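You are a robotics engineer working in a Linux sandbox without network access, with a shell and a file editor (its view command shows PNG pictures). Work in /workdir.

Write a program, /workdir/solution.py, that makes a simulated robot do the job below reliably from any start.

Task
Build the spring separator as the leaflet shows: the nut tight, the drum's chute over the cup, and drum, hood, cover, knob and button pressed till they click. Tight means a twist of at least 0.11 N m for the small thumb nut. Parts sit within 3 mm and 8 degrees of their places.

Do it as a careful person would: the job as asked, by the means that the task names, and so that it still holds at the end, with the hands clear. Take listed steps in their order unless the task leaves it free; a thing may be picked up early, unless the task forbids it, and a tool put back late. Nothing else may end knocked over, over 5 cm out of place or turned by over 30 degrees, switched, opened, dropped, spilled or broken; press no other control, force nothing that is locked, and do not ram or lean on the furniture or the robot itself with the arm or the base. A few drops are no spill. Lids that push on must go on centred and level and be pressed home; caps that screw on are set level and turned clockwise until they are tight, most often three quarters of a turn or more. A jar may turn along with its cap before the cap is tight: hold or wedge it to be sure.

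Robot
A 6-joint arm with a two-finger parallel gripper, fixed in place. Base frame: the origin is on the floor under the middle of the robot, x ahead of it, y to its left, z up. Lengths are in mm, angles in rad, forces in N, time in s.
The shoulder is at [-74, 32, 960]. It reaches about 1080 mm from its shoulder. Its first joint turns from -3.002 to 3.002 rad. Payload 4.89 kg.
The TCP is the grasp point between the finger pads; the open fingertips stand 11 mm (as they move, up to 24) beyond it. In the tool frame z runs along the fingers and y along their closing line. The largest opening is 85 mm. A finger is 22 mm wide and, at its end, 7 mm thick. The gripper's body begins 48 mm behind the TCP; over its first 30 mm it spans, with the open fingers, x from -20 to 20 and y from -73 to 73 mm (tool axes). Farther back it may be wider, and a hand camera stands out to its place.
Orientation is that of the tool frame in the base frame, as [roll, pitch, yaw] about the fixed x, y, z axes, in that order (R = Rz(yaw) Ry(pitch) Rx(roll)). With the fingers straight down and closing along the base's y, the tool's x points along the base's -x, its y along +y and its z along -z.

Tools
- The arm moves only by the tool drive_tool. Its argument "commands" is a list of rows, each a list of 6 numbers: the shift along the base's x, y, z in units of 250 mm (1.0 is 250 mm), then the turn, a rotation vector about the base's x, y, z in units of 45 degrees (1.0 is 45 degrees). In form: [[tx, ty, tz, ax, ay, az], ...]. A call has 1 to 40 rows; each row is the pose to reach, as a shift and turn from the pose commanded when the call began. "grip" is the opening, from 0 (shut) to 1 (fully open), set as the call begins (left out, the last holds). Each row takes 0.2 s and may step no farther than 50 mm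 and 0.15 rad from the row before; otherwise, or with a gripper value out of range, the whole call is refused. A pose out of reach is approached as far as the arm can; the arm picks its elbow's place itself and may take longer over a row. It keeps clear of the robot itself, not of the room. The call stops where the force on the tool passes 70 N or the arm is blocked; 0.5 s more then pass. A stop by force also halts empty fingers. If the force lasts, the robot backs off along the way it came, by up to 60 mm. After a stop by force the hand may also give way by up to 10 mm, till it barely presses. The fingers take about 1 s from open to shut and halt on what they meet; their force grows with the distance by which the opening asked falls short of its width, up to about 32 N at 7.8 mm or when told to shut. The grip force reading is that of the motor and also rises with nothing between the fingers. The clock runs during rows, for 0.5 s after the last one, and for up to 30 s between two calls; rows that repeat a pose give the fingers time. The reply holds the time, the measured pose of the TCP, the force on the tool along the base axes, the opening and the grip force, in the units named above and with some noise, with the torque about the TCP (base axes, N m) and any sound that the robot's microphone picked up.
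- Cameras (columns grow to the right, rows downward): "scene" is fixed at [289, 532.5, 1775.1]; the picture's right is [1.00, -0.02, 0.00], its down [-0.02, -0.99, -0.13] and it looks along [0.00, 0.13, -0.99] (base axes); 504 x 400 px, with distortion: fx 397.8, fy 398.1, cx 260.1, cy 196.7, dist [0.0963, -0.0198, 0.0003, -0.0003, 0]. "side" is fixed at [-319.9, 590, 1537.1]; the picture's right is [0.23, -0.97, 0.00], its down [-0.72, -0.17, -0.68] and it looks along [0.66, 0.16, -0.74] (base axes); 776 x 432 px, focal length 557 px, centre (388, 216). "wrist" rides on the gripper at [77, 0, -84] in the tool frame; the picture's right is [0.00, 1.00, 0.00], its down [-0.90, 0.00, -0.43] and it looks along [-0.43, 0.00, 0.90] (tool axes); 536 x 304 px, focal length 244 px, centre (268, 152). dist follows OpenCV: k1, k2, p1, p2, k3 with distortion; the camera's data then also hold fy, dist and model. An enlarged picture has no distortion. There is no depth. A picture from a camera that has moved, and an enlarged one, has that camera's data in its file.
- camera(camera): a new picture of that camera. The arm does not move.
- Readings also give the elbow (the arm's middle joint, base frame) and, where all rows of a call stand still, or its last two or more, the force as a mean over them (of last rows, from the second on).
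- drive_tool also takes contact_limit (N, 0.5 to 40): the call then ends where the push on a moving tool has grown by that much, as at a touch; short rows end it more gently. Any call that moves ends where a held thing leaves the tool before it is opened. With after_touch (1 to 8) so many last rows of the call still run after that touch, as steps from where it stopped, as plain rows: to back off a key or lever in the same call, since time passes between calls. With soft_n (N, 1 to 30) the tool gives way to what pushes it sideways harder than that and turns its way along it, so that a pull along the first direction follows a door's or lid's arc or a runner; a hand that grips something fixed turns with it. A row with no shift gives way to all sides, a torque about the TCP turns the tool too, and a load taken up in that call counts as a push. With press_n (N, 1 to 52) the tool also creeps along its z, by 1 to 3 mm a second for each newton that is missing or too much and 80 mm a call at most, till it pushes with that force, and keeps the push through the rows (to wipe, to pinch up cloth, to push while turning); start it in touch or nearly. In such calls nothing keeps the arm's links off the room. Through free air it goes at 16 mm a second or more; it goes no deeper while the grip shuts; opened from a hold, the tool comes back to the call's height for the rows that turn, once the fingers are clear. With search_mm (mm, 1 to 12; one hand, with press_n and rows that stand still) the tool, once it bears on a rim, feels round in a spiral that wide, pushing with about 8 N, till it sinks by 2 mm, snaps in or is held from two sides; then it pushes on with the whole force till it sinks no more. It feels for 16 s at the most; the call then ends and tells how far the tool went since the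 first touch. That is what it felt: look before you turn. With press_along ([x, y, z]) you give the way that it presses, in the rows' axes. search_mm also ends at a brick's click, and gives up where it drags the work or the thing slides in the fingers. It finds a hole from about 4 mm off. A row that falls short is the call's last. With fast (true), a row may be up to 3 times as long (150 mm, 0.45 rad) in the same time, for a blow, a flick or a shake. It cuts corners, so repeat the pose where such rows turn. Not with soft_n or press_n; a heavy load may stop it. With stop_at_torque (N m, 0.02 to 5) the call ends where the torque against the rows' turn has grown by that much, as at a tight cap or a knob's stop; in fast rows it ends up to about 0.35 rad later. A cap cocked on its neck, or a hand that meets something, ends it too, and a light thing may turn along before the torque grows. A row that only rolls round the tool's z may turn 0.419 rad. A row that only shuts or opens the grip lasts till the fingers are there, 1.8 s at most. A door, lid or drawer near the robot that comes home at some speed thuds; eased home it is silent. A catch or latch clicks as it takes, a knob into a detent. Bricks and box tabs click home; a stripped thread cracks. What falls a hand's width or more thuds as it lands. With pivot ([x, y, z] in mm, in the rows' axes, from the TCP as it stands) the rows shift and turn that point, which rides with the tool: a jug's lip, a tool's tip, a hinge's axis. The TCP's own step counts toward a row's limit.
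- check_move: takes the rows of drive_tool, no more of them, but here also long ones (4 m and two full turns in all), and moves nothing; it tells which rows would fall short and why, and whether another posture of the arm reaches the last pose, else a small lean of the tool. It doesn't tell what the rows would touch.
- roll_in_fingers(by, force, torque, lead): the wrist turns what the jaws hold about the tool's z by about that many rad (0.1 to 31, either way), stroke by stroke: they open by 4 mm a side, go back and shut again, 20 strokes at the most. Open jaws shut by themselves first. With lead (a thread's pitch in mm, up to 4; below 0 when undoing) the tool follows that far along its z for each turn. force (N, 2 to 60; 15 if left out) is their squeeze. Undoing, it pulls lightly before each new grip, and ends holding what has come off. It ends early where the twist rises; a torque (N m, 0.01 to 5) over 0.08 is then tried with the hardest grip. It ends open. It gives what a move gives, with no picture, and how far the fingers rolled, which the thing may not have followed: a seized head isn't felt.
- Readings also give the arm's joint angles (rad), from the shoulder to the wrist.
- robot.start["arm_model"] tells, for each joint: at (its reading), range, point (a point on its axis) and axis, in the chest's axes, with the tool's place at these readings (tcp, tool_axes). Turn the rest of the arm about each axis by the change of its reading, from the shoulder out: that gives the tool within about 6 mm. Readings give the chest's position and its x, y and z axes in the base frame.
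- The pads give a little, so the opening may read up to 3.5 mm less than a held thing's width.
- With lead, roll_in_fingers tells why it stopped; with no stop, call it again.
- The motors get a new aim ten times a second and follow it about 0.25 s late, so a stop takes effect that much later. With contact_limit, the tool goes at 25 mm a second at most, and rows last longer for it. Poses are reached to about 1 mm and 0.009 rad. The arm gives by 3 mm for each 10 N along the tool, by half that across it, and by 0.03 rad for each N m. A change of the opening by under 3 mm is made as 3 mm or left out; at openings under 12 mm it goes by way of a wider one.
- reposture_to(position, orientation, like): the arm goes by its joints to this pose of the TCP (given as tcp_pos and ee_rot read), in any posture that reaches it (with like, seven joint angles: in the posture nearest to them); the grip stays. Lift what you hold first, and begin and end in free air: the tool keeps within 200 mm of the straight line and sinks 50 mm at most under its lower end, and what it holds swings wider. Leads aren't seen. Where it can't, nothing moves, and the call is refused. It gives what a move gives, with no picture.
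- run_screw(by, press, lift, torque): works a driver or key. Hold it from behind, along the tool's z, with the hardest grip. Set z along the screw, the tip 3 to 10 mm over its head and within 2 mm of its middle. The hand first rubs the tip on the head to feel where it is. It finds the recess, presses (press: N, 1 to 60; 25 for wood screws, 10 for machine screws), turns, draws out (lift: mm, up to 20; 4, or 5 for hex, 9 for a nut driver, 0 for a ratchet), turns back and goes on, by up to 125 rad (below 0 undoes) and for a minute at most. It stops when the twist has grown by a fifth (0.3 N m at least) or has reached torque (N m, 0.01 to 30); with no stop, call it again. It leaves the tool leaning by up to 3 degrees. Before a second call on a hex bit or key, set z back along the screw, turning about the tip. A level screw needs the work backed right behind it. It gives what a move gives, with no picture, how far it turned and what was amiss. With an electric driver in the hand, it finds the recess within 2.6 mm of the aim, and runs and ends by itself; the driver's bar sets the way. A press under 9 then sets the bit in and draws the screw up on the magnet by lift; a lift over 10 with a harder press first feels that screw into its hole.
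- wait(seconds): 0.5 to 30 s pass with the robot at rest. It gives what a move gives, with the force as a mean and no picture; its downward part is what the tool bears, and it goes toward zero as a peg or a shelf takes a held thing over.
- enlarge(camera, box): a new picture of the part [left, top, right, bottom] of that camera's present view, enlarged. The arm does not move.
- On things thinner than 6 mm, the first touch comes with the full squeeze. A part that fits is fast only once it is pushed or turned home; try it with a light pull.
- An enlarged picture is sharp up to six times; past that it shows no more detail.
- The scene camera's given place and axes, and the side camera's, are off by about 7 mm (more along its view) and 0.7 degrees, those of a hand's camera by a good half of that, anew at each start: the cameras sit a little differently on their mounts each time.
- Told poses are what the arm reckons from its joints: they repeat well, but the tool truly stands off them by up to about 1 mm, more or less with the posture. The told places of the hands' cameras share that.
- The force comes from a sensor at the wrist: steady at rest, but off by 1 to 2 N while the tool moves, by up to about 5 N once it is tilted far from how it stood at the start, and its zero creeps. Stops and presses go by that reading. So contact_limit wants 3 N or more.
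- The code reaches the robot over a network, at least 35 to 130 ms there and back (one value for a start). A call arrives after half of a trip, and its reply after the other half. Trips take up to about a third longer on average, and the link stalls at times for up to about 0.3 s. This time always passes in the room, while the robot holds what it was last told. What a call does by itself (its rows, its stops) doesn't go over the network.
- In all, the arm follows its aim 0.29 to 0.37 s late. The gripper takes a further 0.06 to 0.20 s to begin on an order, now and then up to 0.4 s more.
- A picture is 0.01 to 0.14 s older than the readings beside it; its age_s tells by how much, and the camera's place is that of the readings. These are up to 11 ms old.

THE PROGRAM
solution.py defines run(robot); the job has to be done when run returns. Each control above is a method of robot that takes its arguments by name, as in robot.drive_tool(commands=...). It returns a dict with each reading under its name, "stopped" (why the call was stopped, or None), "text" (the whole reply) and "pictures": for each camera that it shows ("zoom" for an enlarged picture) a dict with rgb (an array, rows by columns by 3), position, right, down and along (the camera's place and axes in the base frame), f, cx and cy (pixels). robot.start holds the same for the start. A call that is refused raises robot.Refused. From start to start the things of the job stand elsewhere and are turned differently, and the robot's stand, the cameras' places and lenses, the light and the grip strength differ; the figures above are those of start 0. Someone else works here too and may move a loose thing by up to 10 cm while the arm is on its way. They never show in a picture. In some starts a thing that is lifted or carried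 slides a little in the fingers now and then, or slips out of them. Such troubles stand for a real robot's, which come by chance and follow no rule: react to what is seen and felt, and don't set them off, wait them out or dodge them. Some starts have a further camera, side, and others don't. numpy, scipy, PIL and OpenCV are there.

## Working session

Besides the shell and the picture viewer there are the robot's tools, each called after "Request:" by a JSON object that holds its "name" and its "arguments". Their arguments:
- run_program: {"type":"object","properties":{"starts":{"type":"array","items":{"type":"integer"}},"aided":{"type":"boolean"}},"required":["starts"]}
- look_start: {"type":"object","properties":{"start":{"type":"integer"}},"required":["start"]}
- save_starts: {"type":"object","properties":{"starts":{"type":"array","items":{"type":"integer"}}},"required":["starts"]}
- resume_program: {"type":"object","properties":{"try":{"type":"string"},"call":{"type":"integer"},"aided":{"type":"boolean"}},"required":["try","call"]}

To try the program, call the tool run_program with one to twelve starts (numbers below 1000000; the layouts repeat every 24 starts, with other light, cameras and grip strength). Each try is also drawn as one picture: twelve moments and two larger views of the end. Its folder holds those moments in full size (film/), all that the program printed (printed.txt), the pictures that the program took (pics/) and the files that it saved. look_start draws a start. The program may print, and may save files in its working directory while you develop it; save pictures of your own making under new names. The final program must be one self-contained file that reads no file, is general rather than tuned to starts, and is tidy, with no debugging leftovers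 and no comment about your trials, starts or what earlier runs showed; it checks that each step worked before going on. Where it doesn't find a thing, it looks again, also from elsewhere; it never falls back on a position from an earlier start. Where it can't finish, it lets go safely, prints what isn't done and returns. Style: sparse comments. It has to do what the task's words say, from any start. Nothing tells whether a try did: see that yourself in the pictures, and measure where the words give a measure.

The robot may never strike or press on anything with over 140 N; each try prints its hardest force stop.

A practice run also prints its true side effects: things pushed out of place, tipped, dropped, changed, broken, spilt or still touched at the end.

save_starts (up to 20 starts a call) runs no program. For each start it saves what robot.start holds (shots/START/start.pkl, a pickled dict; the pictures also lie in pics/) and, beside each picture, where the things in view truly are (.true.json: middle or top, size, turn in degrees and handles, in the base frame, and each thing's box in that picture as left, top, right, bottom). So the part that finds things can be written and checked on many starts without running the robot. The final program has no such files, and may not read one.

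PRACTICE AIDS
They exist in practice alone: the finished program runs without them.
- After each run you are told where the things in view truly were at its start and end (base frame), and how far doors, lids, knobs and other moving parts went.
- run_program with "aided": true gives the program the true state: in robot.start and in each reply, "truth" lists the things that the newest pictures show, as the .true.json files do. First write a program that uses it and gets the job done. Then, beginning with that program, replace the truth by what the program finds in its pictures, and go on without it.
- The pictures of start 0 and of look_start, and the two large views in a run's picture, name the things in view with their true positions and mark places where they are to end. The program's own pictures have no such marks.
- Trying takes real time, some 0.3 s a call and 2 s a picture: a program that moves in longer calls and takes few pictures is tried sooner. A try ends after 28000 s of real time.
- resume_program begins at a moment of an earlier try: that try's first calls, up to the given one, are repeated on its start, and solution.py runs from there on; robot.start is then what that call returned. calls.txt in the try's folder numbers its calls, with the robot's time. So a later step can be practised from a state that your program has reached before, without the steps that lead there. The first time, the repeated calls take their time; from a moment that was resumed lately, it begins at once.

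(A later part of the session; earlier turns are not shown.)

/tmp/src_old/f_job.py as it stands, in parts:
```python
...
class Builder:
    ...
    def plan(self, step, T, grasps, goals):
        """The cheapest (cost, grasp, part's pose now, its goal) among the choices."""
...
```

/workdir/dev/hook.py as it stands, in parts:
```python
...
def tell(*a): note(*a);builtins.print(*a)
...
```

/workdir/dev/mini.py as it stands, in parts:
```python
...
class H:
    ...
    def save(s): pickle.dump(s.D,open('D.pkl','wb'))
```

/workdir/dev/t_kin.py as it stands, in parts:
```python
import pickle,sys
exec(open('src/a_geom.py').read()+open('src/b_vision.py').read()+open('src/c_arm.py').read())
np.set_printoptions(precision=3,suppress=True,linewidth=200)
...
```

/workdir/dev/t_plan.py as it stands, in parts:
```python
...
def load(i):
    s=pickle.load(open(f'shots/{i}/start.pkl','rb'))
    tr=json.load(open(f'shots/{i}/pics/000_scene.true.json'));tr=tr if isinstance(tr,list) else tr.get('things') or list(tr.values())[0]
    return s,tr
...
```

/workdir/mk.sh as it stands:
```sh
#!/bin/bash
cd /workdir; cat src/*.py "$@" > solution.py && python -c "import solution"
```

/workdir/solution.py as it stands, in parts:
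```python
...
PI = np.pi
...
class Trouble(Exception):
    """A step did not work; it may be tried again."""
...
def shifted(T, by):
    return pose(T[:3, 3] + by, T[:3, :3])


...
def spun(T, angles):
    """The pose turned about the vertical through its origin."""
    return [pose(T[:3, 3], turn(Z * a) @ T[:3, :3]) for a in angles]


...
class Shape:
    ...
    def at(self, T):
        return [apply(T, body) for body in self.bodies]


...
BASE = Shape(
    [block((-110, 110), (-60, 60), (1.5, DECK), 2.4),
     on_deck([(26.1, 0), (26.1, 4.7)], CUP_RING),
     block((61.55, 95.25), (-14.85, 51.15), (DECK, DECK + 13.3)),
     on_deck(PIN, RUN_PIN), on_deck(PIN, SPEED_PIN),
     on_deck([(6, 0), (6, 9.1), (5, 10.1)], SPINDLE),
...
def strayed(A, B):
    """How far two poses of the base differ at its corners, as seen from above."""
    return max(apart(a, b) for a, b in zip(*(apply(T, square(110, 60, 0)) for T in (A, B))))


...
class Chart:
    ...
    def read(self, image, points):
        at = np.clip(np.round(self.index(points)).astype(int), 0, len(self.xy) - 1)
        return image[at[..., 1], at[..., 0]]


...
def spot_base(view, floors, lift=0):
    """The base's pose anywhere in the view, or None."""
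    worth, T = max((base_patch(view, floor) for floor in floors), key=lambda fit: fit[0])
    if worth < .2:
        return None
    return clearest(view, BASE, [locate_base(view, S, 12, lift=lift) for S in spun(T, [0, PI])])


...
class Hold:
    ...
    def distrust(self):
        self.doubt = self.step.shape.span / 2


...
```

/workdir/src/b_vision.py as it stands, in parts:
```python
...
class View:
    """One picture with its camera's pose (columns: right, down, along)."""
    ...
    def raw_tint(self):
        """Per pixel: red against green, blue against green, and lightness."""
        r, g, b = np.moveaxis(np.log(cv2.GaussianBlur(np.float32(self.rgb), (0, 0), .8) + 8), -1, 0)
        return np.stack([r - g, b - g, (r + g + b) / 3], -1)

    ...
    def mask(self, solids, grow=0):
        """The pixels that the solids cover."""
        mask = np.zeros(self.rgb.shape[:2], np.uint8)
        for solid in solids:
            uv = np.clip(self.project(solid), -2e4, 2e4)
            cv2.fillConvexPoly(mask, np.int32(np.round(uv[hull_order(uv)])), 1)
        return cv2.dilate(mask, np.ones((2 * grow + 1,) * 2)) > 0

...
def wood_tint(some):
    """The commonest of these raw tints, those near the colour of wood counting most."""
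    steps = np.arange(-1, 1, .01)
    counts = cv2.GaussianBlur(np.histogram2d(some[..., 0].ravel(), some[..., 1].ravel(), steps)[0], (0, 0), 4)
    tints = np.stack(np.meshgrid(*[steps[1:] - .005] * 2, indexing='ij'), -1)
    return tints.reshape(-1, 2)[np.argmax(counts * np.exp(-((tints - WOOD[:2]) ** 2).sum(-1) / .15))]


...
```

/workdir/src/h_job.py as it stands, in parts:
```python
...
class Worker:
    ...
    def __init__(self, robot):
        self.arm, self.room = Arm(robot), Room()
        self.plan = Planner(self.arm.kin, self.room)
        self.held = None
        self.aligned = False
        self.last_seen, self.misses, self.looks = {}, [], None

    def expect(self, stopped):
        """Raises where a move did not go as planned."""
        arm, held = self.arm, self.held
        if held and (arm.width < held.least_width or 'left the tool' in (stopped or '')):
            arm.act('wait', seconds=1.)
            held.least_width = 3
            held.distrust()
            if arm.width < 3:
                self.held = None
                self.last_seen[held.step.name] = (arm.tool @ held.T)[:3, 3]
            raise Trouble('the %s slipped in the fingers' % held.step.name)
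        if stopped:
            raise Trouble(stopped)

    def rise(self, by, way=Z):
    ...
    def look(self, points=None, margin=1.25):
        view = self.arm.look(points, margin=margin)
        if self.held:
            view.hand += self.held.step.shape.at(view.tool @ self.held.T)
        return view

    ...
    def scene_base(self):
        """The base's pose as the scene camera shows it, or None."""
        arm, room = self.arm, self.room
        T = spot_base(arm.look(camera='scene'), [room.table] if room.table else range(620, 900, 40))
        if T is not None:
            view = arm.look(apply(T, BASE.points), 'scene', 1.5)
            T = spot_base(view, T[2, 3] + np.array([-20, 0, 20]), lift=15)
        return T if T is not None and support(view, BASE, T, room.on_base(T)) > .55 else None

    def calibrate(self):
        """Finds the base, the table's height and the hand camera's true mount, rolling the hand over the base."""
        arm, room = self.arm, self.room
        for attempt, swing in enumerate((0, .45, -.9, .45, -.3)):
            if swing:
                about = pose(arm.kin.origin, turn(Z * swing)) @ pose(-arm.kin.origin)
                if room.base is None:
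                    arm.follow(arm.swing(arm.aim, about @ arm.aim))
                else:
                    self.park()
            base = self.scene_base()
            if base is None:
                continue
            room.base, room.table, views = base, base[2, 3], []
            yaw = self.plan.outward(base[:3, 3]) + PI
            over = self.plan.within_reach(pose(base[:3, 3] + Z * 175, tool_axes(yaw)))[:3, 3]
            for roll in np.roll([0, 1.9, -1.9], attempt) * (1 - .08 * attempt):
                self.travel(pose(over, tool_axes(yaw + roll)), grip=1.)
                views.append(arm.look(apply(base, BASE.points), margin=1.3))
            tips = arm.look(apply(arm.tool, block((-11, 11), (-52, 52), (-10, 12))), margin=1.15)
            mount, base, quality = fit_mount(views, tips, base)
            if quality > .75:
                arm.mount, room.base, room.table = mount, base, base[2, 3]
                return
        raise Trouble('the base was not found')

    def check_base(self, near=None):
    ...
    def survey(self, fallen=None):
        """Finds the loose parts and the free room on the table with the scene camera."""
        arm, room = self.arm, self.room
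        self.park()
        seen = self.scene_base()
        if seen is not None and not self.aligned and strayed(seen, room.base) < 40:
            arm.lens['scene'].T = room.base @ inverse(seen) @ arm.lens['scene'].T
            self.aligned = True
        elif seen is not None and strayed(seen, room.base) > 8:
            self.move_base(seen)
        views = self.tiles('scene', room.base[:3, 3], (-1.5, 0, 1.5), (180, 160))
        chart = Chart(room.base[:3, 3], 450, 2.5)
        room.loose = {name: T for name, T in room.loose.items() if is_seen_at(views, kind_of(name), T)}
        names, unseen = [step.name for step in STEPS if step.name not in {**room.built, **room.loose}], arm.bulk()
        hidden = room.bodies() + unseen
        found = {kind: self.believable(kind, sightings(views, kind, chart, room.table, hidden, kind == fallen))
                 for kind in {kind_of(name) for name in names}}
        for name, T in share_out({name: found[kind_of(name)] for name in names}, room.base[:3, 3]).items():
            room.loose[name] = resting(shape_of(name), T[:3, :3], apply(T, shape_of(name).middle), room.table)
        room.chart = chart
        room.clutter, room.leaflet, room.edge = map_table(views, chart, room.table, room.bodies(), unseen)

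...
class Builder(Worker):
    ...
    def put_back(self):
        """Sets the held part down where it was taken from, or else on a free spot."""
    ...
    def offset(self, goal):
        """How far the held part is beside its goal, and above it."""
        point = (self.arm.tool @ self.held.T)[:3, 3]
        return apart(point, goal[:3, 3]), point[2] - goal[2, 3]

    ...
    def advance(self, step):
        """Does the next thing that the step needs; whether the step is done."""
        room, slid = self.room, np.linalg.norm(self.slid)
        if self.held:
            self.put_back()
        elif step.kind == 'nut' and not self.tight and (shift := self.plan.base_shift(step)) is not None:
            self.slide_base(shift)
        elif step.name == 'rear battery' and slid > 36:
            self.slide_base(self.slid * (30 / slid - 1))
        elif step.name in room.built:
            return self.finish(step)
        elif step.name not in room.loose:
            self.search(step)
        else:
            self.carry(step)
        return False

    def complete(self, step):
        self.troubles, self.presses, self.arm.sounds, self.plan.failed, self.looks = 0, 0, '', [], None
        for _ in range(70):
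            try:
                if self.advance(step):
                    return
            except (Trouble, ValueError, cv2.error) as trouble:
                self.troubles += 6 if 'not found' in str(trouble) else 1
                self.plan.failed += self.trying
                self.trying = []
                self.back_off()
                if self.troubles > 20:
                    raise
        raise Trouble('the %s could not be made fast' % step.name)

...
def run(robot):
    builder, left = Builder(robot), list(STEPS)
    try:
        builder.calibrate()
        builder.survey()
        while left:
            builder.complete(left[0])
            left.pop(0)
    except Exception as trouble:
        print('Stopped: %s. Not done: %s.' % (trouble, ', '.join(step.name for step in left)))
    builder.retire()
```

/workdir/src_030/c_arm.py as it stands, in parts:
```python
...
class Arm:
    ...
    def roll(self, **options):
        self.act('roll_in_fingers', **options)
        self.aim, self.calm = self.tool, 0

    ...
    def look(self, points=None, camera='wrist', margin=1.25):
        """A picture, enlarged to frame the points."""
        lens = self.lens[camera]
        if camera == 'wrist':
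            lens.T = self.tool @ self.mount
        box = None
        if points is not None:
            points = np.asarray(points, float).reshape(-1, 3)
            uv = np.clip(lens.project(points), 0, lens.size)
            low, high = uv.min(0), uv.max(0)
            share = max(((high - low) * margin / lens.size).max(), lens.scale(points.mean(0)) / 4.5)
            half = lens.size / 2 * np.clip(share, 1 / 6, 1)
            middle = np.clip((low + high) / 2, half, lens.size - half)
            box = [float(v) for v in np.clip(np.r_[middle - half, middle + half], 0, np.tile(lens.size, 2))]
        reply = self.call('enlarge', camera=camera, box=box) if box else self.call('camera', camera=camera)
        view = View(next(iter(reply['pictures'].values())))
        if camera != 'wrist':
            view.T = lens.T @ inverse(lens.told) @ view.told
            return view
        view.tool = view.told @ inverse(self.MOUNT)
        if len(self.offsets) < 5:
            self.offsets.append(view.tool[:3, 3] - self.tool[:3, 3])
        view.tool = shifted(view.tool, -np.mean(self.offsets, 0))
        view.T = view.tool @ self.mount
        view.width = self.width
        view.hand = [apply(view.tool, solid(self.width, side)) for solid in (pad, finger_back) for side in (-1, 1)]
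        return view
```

View /workdir/pics/v.png

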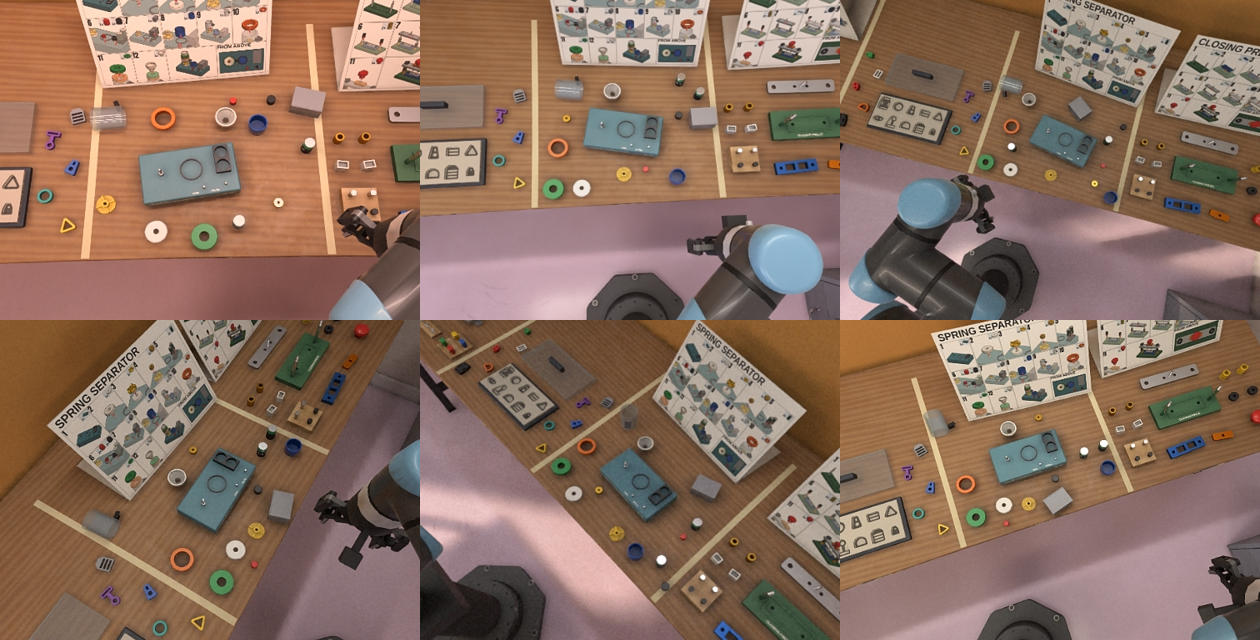

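```bash
cd /workdir && python - <<'E'
def sub(f,a,b):
    s=open(f).read();assert s.count(a)==1,(f,a,s.count(a));open(f,'w').write(s.replace(a,b))
sub('src/b_vision.py','.sum(-1) / .15))]','.sum(-1)))]')
sub('src/c_arm.py','''        view = View(next(iter(reply['pictures'].values())))
''','''        view = View(next(iter(reply['pictures'].values())))
        view.wood = lens.wood
''')
sub('src/h_job.py','''        T = spot_base(arm.look(camera='scene'), [room.table] if room.table else range(620, 900, 40))
''','''        view = arm.look(camera='scene')
        side, top = view.size // 4
        view.wood = arm.lens['scene'].wood = wood_tint(view.raw_tint[top:-top, side:-side])
        T = spot_base(view, [room.table] if room.table else range(620, 900, 40))
''')
sub('src/h_job.py','''                arm.mount, room.base, room.table = mount, base, base[2, 3]
''','''                arm.mount, room.base, room.table = mount, base, base[2, 3]
                around = [view.raw_tint[~view.mask(BASE.at(base) + view.hand)] for view in views]
                arm.lens['wrist'].wood = wood_tint(np.vstack(around))
''')
E
./mk.sh; grep -n "View(" solution.py; cat > dev/t_cast3.py <<'E'
import sys;sys.path.insert(0,'/workdir')
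from solution import *
import glob,json,pickle
from PIL import Image
R=pickle.load(open('dev/cast.pkl','rb'))
def V(f,gain):
    j=json.load(open(f[:-4]+'.json'));j['rgb']=np.uint8(np.clip(np.asarray(Image.open(f).convert('RGB'))*gain,0,255));return View(j)
E=[]
for d,o in R:
    if not len(o['scene']) or not glob.glob(d+'/pics/001_scene.png'): continue
    fs=[f for f in sorted(glob.glob(d+'/pics/*_zoom.png'))[:12] if json.load(open(f[:-4]+'.json'))['position'][2]<1400][:3]
    s=V(d+'/pics/001_scene.png',1);s.wood=np.median(o['scene'][:,:2],0);base=spot_base(s,[742])
    if base is None: print('no base',d);continue
    ref=np.median(o['wrist'][:,:2],0);row=[]
    for u,v in ((0,0),(.25,-.25),(-.25,.25),(.2,.2),(-.2,-.2)):
        vs=[V(f,np.exp([u,0,v])) for f in fs]
        row.append(np.linalg.norm(wood_tint(np.vstack([w.raw_tint[~w.mask(BASE.at(base))] for w in vs]))-ref-np.array([u,v])*.93))
    E.append((max(row),d,np.round(row,2)))
for e in sorted(E,key=lambda e:-e[0])[:8]: print(e[1:])
print(len(E),np.median([e[2] for e in E],0))
E
time python dev/t_cast3.py
for s in 7213 7217; do echo $s; awk '{printf "%s:%s ", $1,$4} END{print ""}' runs/035_start$s/calls.txt | sed 's/drive_tool/d/g; s/enlarge/e/g; s/camera/CAM/g; s/roll_in_fingers/ROLL/g' | tr ' ' '\n' | grep "CAM\|ROLL" | tr '\n' ' '; done
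```

```text
637:        told = View(robot.start['pictures']['wrist']).told
639:        self.lens = {name: View(picture) for name, picture in robot.start['pictures'].items()}
731:        view = View(next(iter(reply['pictures'].values())))
('runs/035_start7212', array([0.02, 0.01, 0.04, 0.04, 0.02]))
('runs/016_start19', array([0.03, 0.03, 0.04, 0.04, 0.03]))
('runs/017_start126', array([0.02, 0.02, 0.04, 0.04, 0.02]))
('runs/023_start2419', array([0.02, 0.02, 0.03, 0.04, 0.03]))
('runs/035_start7219', array([0.03, 0.01, 0.04, 0.04, 0.02]))
('runs/024_start4806', array([0.02, 0.02, 0.04, 0.03, 0.02]))
('runs/014_start6', array([0.02, 0.03, 0.04, 0.03, 0.03]))
('runs/024_start4808', array([0.01, 0.01, 0.03, 0.03, 0.02]))
133 [0.01 0.01 0.02 0.02 0.01]
7213
1:CAM 12:CAM 82:ROLL 83:ROLL 84:ROLL 245:CAM 7217
1:CAM 12:CAM 82:ROLL 83:ROLL 84:ROLL 104:CAM 
real	2m20.240s
user	2m15.313s
sys	0m4.192s
```

View /workdir/runs/035_start7213/film.png

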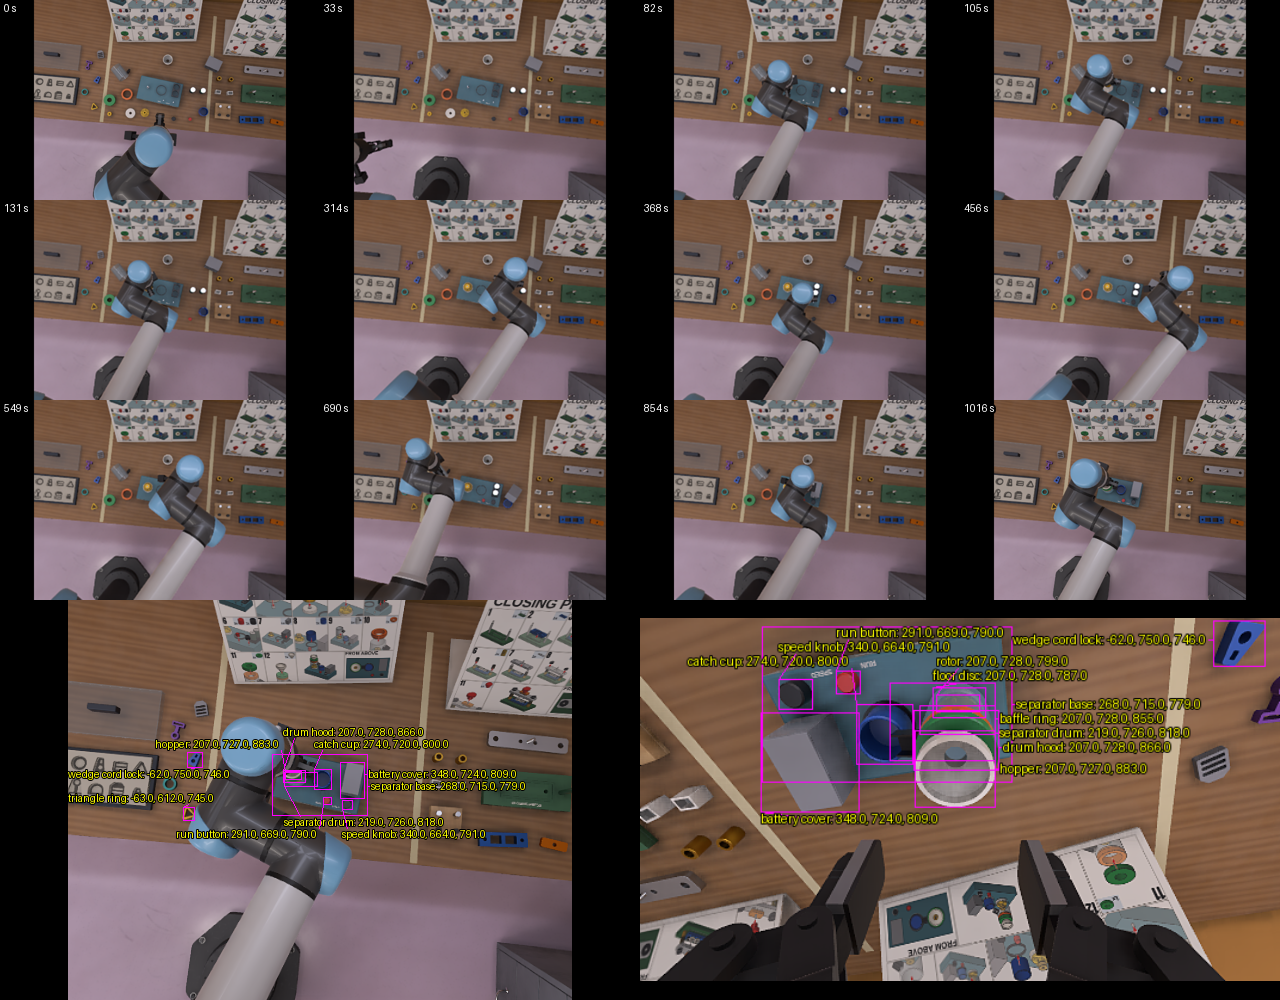

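```bash
cd /workdir && cat > dev/callpics.py <<'E'
# usage: callpics.py RUN first last [every]  -> wrist pictures of these calls
import sys,glob,json
from PIL import Image,ImageDraw
d='/workdir/runs/'+sys.argv[1];a,b=int(sys.argv[2]),int(sys.argv[3]);ev=int(sys.argv[4]) if len(sys.argv)>4 else 1
calls=[l.split() for l in open(d+'/calls.txt')];ns=[(int(c[0]),c[1]) for c in calls if c[3] in('camera','enlarge')]
fs=[f for f in sorted(glob.glob(d+'/pics/*.png')) if '/000_' not in f]
sel=[(n,t,f) for (n,t),f in zip(ns,fs) if a<=n<=b and json.load(open(f[:-4]+'.json'))['position'][2]<1400][::ev]
k=6;W=Image.new('RGB',(268*k,152*((len(sel)+k-1)//k)))
for i,(n,t,f) in enumerate(sel):
    m=Image.open(f).convert('RGB').resize((268,152));ImageDraw.Draw(m).text((2,2),'%d %s'%(n,t),fill='yellow');W.paste(m,(268*(i%k),152*(i//k)))
W.save('/workdir/pics/v.png');print(len(ns),len(fs),len(sel))
E
python dev/callpics.py 035_start7213 192 300
```

```text
208 208 43
```

View /workdir/pics/v.png

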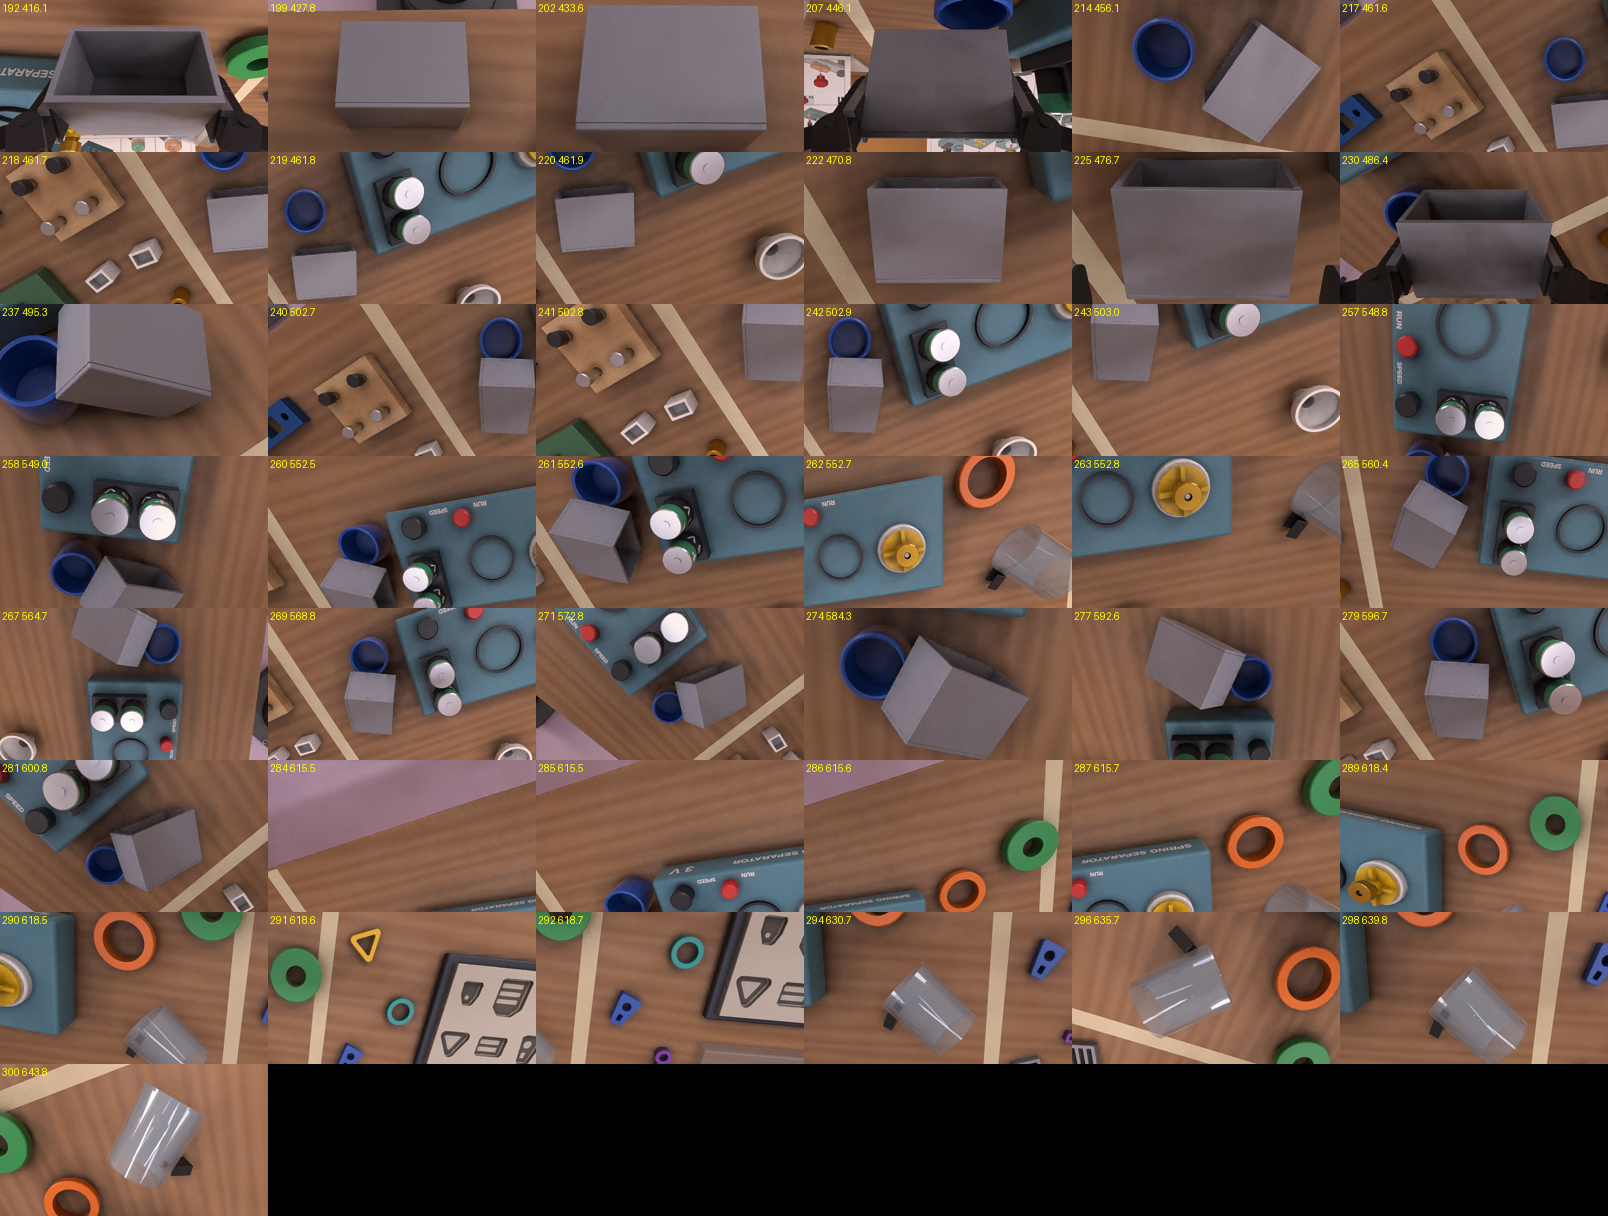

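```bash
cd /workdir && grep -n "def strayed" -A5 src/*.py; python - <<'E'
def sub(f,a,b):
    s=open(f).read();assert s.count(a)==1,(f,a,s.count(a));open(f,'w').write(s.replace(a,b))
f='src/h_job.py'
sub(f,'''        self.aligned = False
''','''        self.aligned = self.surveyed = False
''')
sub(f,'''        if T is not None:
            self.room.base = shifted(T, Z * (self.room.table - T[2, 3]))
''','''        if T is not None:
            T = min(spun(T, [0, PI]), key=lambda S: strayed(S, self.room.base))
            self.room.base = shifted(T, Z * (self.room.table - T[2, 3]))
''')
sub(f,'''        room.chart = chart
''','''        room.chart, self.surveyed = chart, True
''')
sub(f,'''        if arm.width < 3:
            self.expect(None)
''','''        if arm.width < 3:
            self.expect(None)
        if not held.doubt and self.offset(goal)[1] > 12:
            held.distrust()
            self.surveyed = False
            raise Trouble('something lies in the way')
''')
sub(f,'''            self.put_back()
        elif step.kind == 'nut' and not''','''            self.put_back()
        elif not self.surveyed:
            self.survey()
        elif step.kind == 'nut' and not''')
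sub(f,'''self.plan.failed, self.looks = 0, 0, '', [], None
''','''self.plan.failed, self.looks = 0, 0, '', [], None
        if step.kind in ('cover', 'drum'):
            self.surveyed = False  # They are turned over on the table, where things may have been moved since.
''')
sub(f,'''        builder.calibrate()
        builder.survey()
''','''        builder.calibrate()
''')
E
cat > dev/inject4.py <<'E'


# ---- fault injection: poor cameras
CAST={}
_getattr=Spy.__getattr__
def spoil(self,k):
    g=_getattr(self,k)
    def h(**kw):
        r=g(**kw)
        if k in ('camera','enlarge'):
            if not CAST:
                rng=np.random.default_rng(int(self.start['pictures']['scene']['rgb'].astype(int).sum())%100000)
                for c in ('scene','wrist'):
                    a=rng.random()*6.283;CAST[c]=np.exp(np.array([.24*np.cos(a),0,.24*np.sin(a)])+rng.uniform(-.4,.1))
                tell('CAST',CAST)
            for p in r['pictures'].values(): p['rgb']=np.uint8(np.clip(p['rgb']*CAST[kw['camera']],0,255))
        return r
    return h
Spy.__getattr__=spoil
E
./mk.sh; awk 'length>120' solution.py; grep -n "def places" -A26 src/g_plan.py
```

```text
src/a_geom.py:210:def strayed(A, B):
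src/a_geom.py-211-    """How far two poses of the base differ at its corners, as seen from above."""
src/a_geom.py-212-    return max(apart(a, b) for a, b in zip(*(apply(T, square(110, 60, 0)) for T in (A, B))))
src/a_geom.py-213-
src/a_geom.py-214-
src/a_geom.py-215-def kind_of(name):
83:    def places(self, step, R):
84-        """Poses with their costs for the part on the free spots, in the stance R."""
85-        return [(resting(step.shape, turn(Z * a) @ R, xy, self.room.table), cost)
86-                for xy, cost in self.free_spots(step) for a in ALL_WAYS[::2]]
87-
88-    def next_move(self, step, T, due=True):
89-        """Whether the part goes home next, or else to a better place or stance; and that move."""
90-        if not is_upright(T):
91-            return False, self.tipping(step, T) if is_on_end(T) else self.raising(step, T)
92-        leaning = angle(T[:3, 2], Z) > .07
93-        grasps, due = upright_grasps(step, leaning), due and not leaning
94-        ways = np.arange(step.turns) * 2 * PI / step.turns if step.turns else ALL_WAYS
95-        homes = [(home, 0.) for home in spun(self.room.base @ step.home, ways) if due]
96-        straight = [grasp for grasp in grasps if grasp.lean == 0]
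97-        direct = self.cheapest(step, T, straight if step.kind == 'nut' else grasps, homes)
98-        here = min(self.best_pick(step, T, grasp)[0] for grasp in straight)
99-        if direct[1] and (abs(direct[1].lean) < .3 or here < 4 or step.name in self.moved):
100-            return True, direct
101-        aside = self.cheapest(step, T, grasps, self.places(step, np.eye(3)))
102-        return (False, aside) if aside[1] else (due, direct)
103-
104-    def in_the_way(self, step):
105-        """The nearest neighbour that keeps the hand from the part and can be moved aside, or None."""
106-        loose = self.room.loose
107-
108-        def gap(other):
109-            points = [apply(loose[s.name], s.shape.points)[:, :2] for s in (step, other)]
```

Request:
{"name": "run_program", "arguments": {"starts": [7212,7213]}}

```text
start 7212: the program ran to its end; ended at 858 s after 499 calls; force stops 0; side effects: none; picture: runs/036_start7212/film.png
truly, at the start (base frame, mm): separator base middle [672.0, 453.0, 779.0], turned -45.0 degrees; floor disc middle [598.0, 311.0, 745.0], turned -103.0 degrees; rotor middle [674.0, 270.0, 747.0], turned 32.0 degrees; catch cup middle [719.0, 222.0, 758.0], turned -45.0 degrees; baffle ring middle [558.0, 644.0, 749.0], turned -37.0 degrees; hopper middle [542.0, 401.0, 758.0], turned -88.0 degrees; battery middle [737.0, 527.0, 765.0], turned -154.0 degrees; battery middle [794.0, 285.0, 765.0], turned -10.0 degrees; small thumb nut middle [459.0, 557.0, 747.0], turned 55.0 degrees; separator drum middle [662.0, 725.0, 765.0], turned 51.0 degrees; drum hood middle [477.0, 485.0, 750.0], turned 34.0 degrees; battery cover middle [868.0, 449.0, 761.0], turned 20.0 degrees; speed knob middle [842.0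, 262.0, 749.0], turned 7.0 degrees; run button middle [494.0, 356.0, 747.0], turned 174.0 degrees; triangle ring middle [353.0, 583.0, 745.0], turned -25.0 degrees
truly, at the end (base frame, mm): separator base middle [672.0, 453.0, 779.0], turned -45.0 degrees; floor disc middle [631.0, 500.0, 787.0], turned -179.0 degrees; rotor middle [632.0, 500.0, 799.0], turned 135.0 degrees; catch cup middle [679.0, 452.0, 800.0], turned -109.0 degrees; baffle ring middle [631.0, 500.0, 855.0], turned -73.0 degrees; hopper middle [631.0, 499.0, 883.0], turned -73.0 degrees; battery middle [751.0, 422.0, 807.0], turned -149.0 degrees; battery middle [728.0, 398.0, 807.0], turned 29.0 degrees; small thumb nut middle [631.0, 500.0, 813.0], turned -42.0 degrees; separator drum middle [639.0, 491.0, 818.0], turned -45.0 degrees; drum hood middle [631.0, 500.0, 866.0], turned 120.0 degrees; battery cover middle [739.0, 410.0, 809.0], turned -45.0 degrees; speed knob middle [697.0, 368.0, 791.0], turned 63.0 degrees; run button middle [661.0, 402.0, 790.0], turned 159.0 degrees; wedge cord lock middle [451.0, 680.0, 746.0], turned -70.0 degrees; ladder lock middle [547.0, 776.0, 745.0], turned -30.0 degrees

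start 7213: the program ran to its end; ended at 814 s after 497 calls; force stops 0; side effects: none; picture: runs/036_start7213/film.png
truly, at the start (base frame, mm): separator base middle [268.0, 716.0, 779.0], turned -7.0 degrees; floor disc middle [126.0, 592.0, 745.0], turned 82.0 degrees; rotor middle [200.0, 601.0, 747.0], turned -5.0 degrees; catch cup middle [497.0, 633.0, 758.0], turned -110.0 degrees; baffle ring middle [100.0, 687.0, 749.0], turned -88.0 degrees; hopper middle [293.0, 883.0, 758.0], turned 124.0 degrees; battery middle [433.0, 736.0, 765.0], turned 174.0 degrees; battery middle [485.0, 737.0, 765.0], turned -155.0 degrees; small thumb nut middle [22.0, 579.0, 747.0], turned 76.0 degrees; separator drum middle [62.0, 801.0, 765.0], turned 44.0 degrees; drum hood middle [15.0, 649.0, 750.0], turned -89.0 degrees; battery cover middle [529.0, 882.0, 761.0], turned -111.0 degrees; speed knob middle [351.0, 583.0, 749.0], turned -68.0 degrees; run button middle [435.0, 589.0, 747.0], turned -99.0 degrees; locating pin middle [574.0, 624.0, 764.0], turned 0.0 degrees; punch middle [574.0, 666.0, 767.0], turned 0.0 degrees
truly, at the end (base frame, mm): separator base middle [268.0, 715.0, 779.0], turned -7.0 degrees; floor disc middle [208.0, 728.0, 787.0], turned 45.0 degrees; rotor middle [208.0, 728.0, 799.0], turned -97.0 degrees; catch cup middle [274.0, 720.0, 800.0], turned -147.0 degrees; baffle ring middle [207.0, 728.0, 855.0], turned -16.0 degrees; hopper middle [207.0, 728.0, 883.0], turned 118.0 degrees; battery middle [349.0, 740.0, 807.0], turned -103.0 degrees; battery middle [346.0, 708.0, 807.0], turned 59.0 degrees; small thumb nut middle [207.0, 728.0, 813.0], turned 25.0 degrees; separator drum middle [219.0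, 726.0, 818.0], turned -7.0 degrees; drum hood middle [207.0, 728.0, 866.0], turned -86.0 degrees; battery cover middle [348.0, 724.0, 809.0], turned -7.0 degrees; speed knob middle [340.0, 664.0, 791.0], turned -75.0 degrees; run button middle [291.0, 669.0, 790.0], turned -56.0 degrees; wedge cord lock middle [-62.0, 750.0, 746.0], turned -25.0 degrees; triangle ring middle [-63.0, 612.0, 745.0], turned 20.0 degrees
```

```bash
cd /workdir && cp solution.py solution_036.py && rm -rf src_036 && cp -r src src_036 && ./mk.sh dev/hook.py dev/inject4.py
```

```text
(no output)
```

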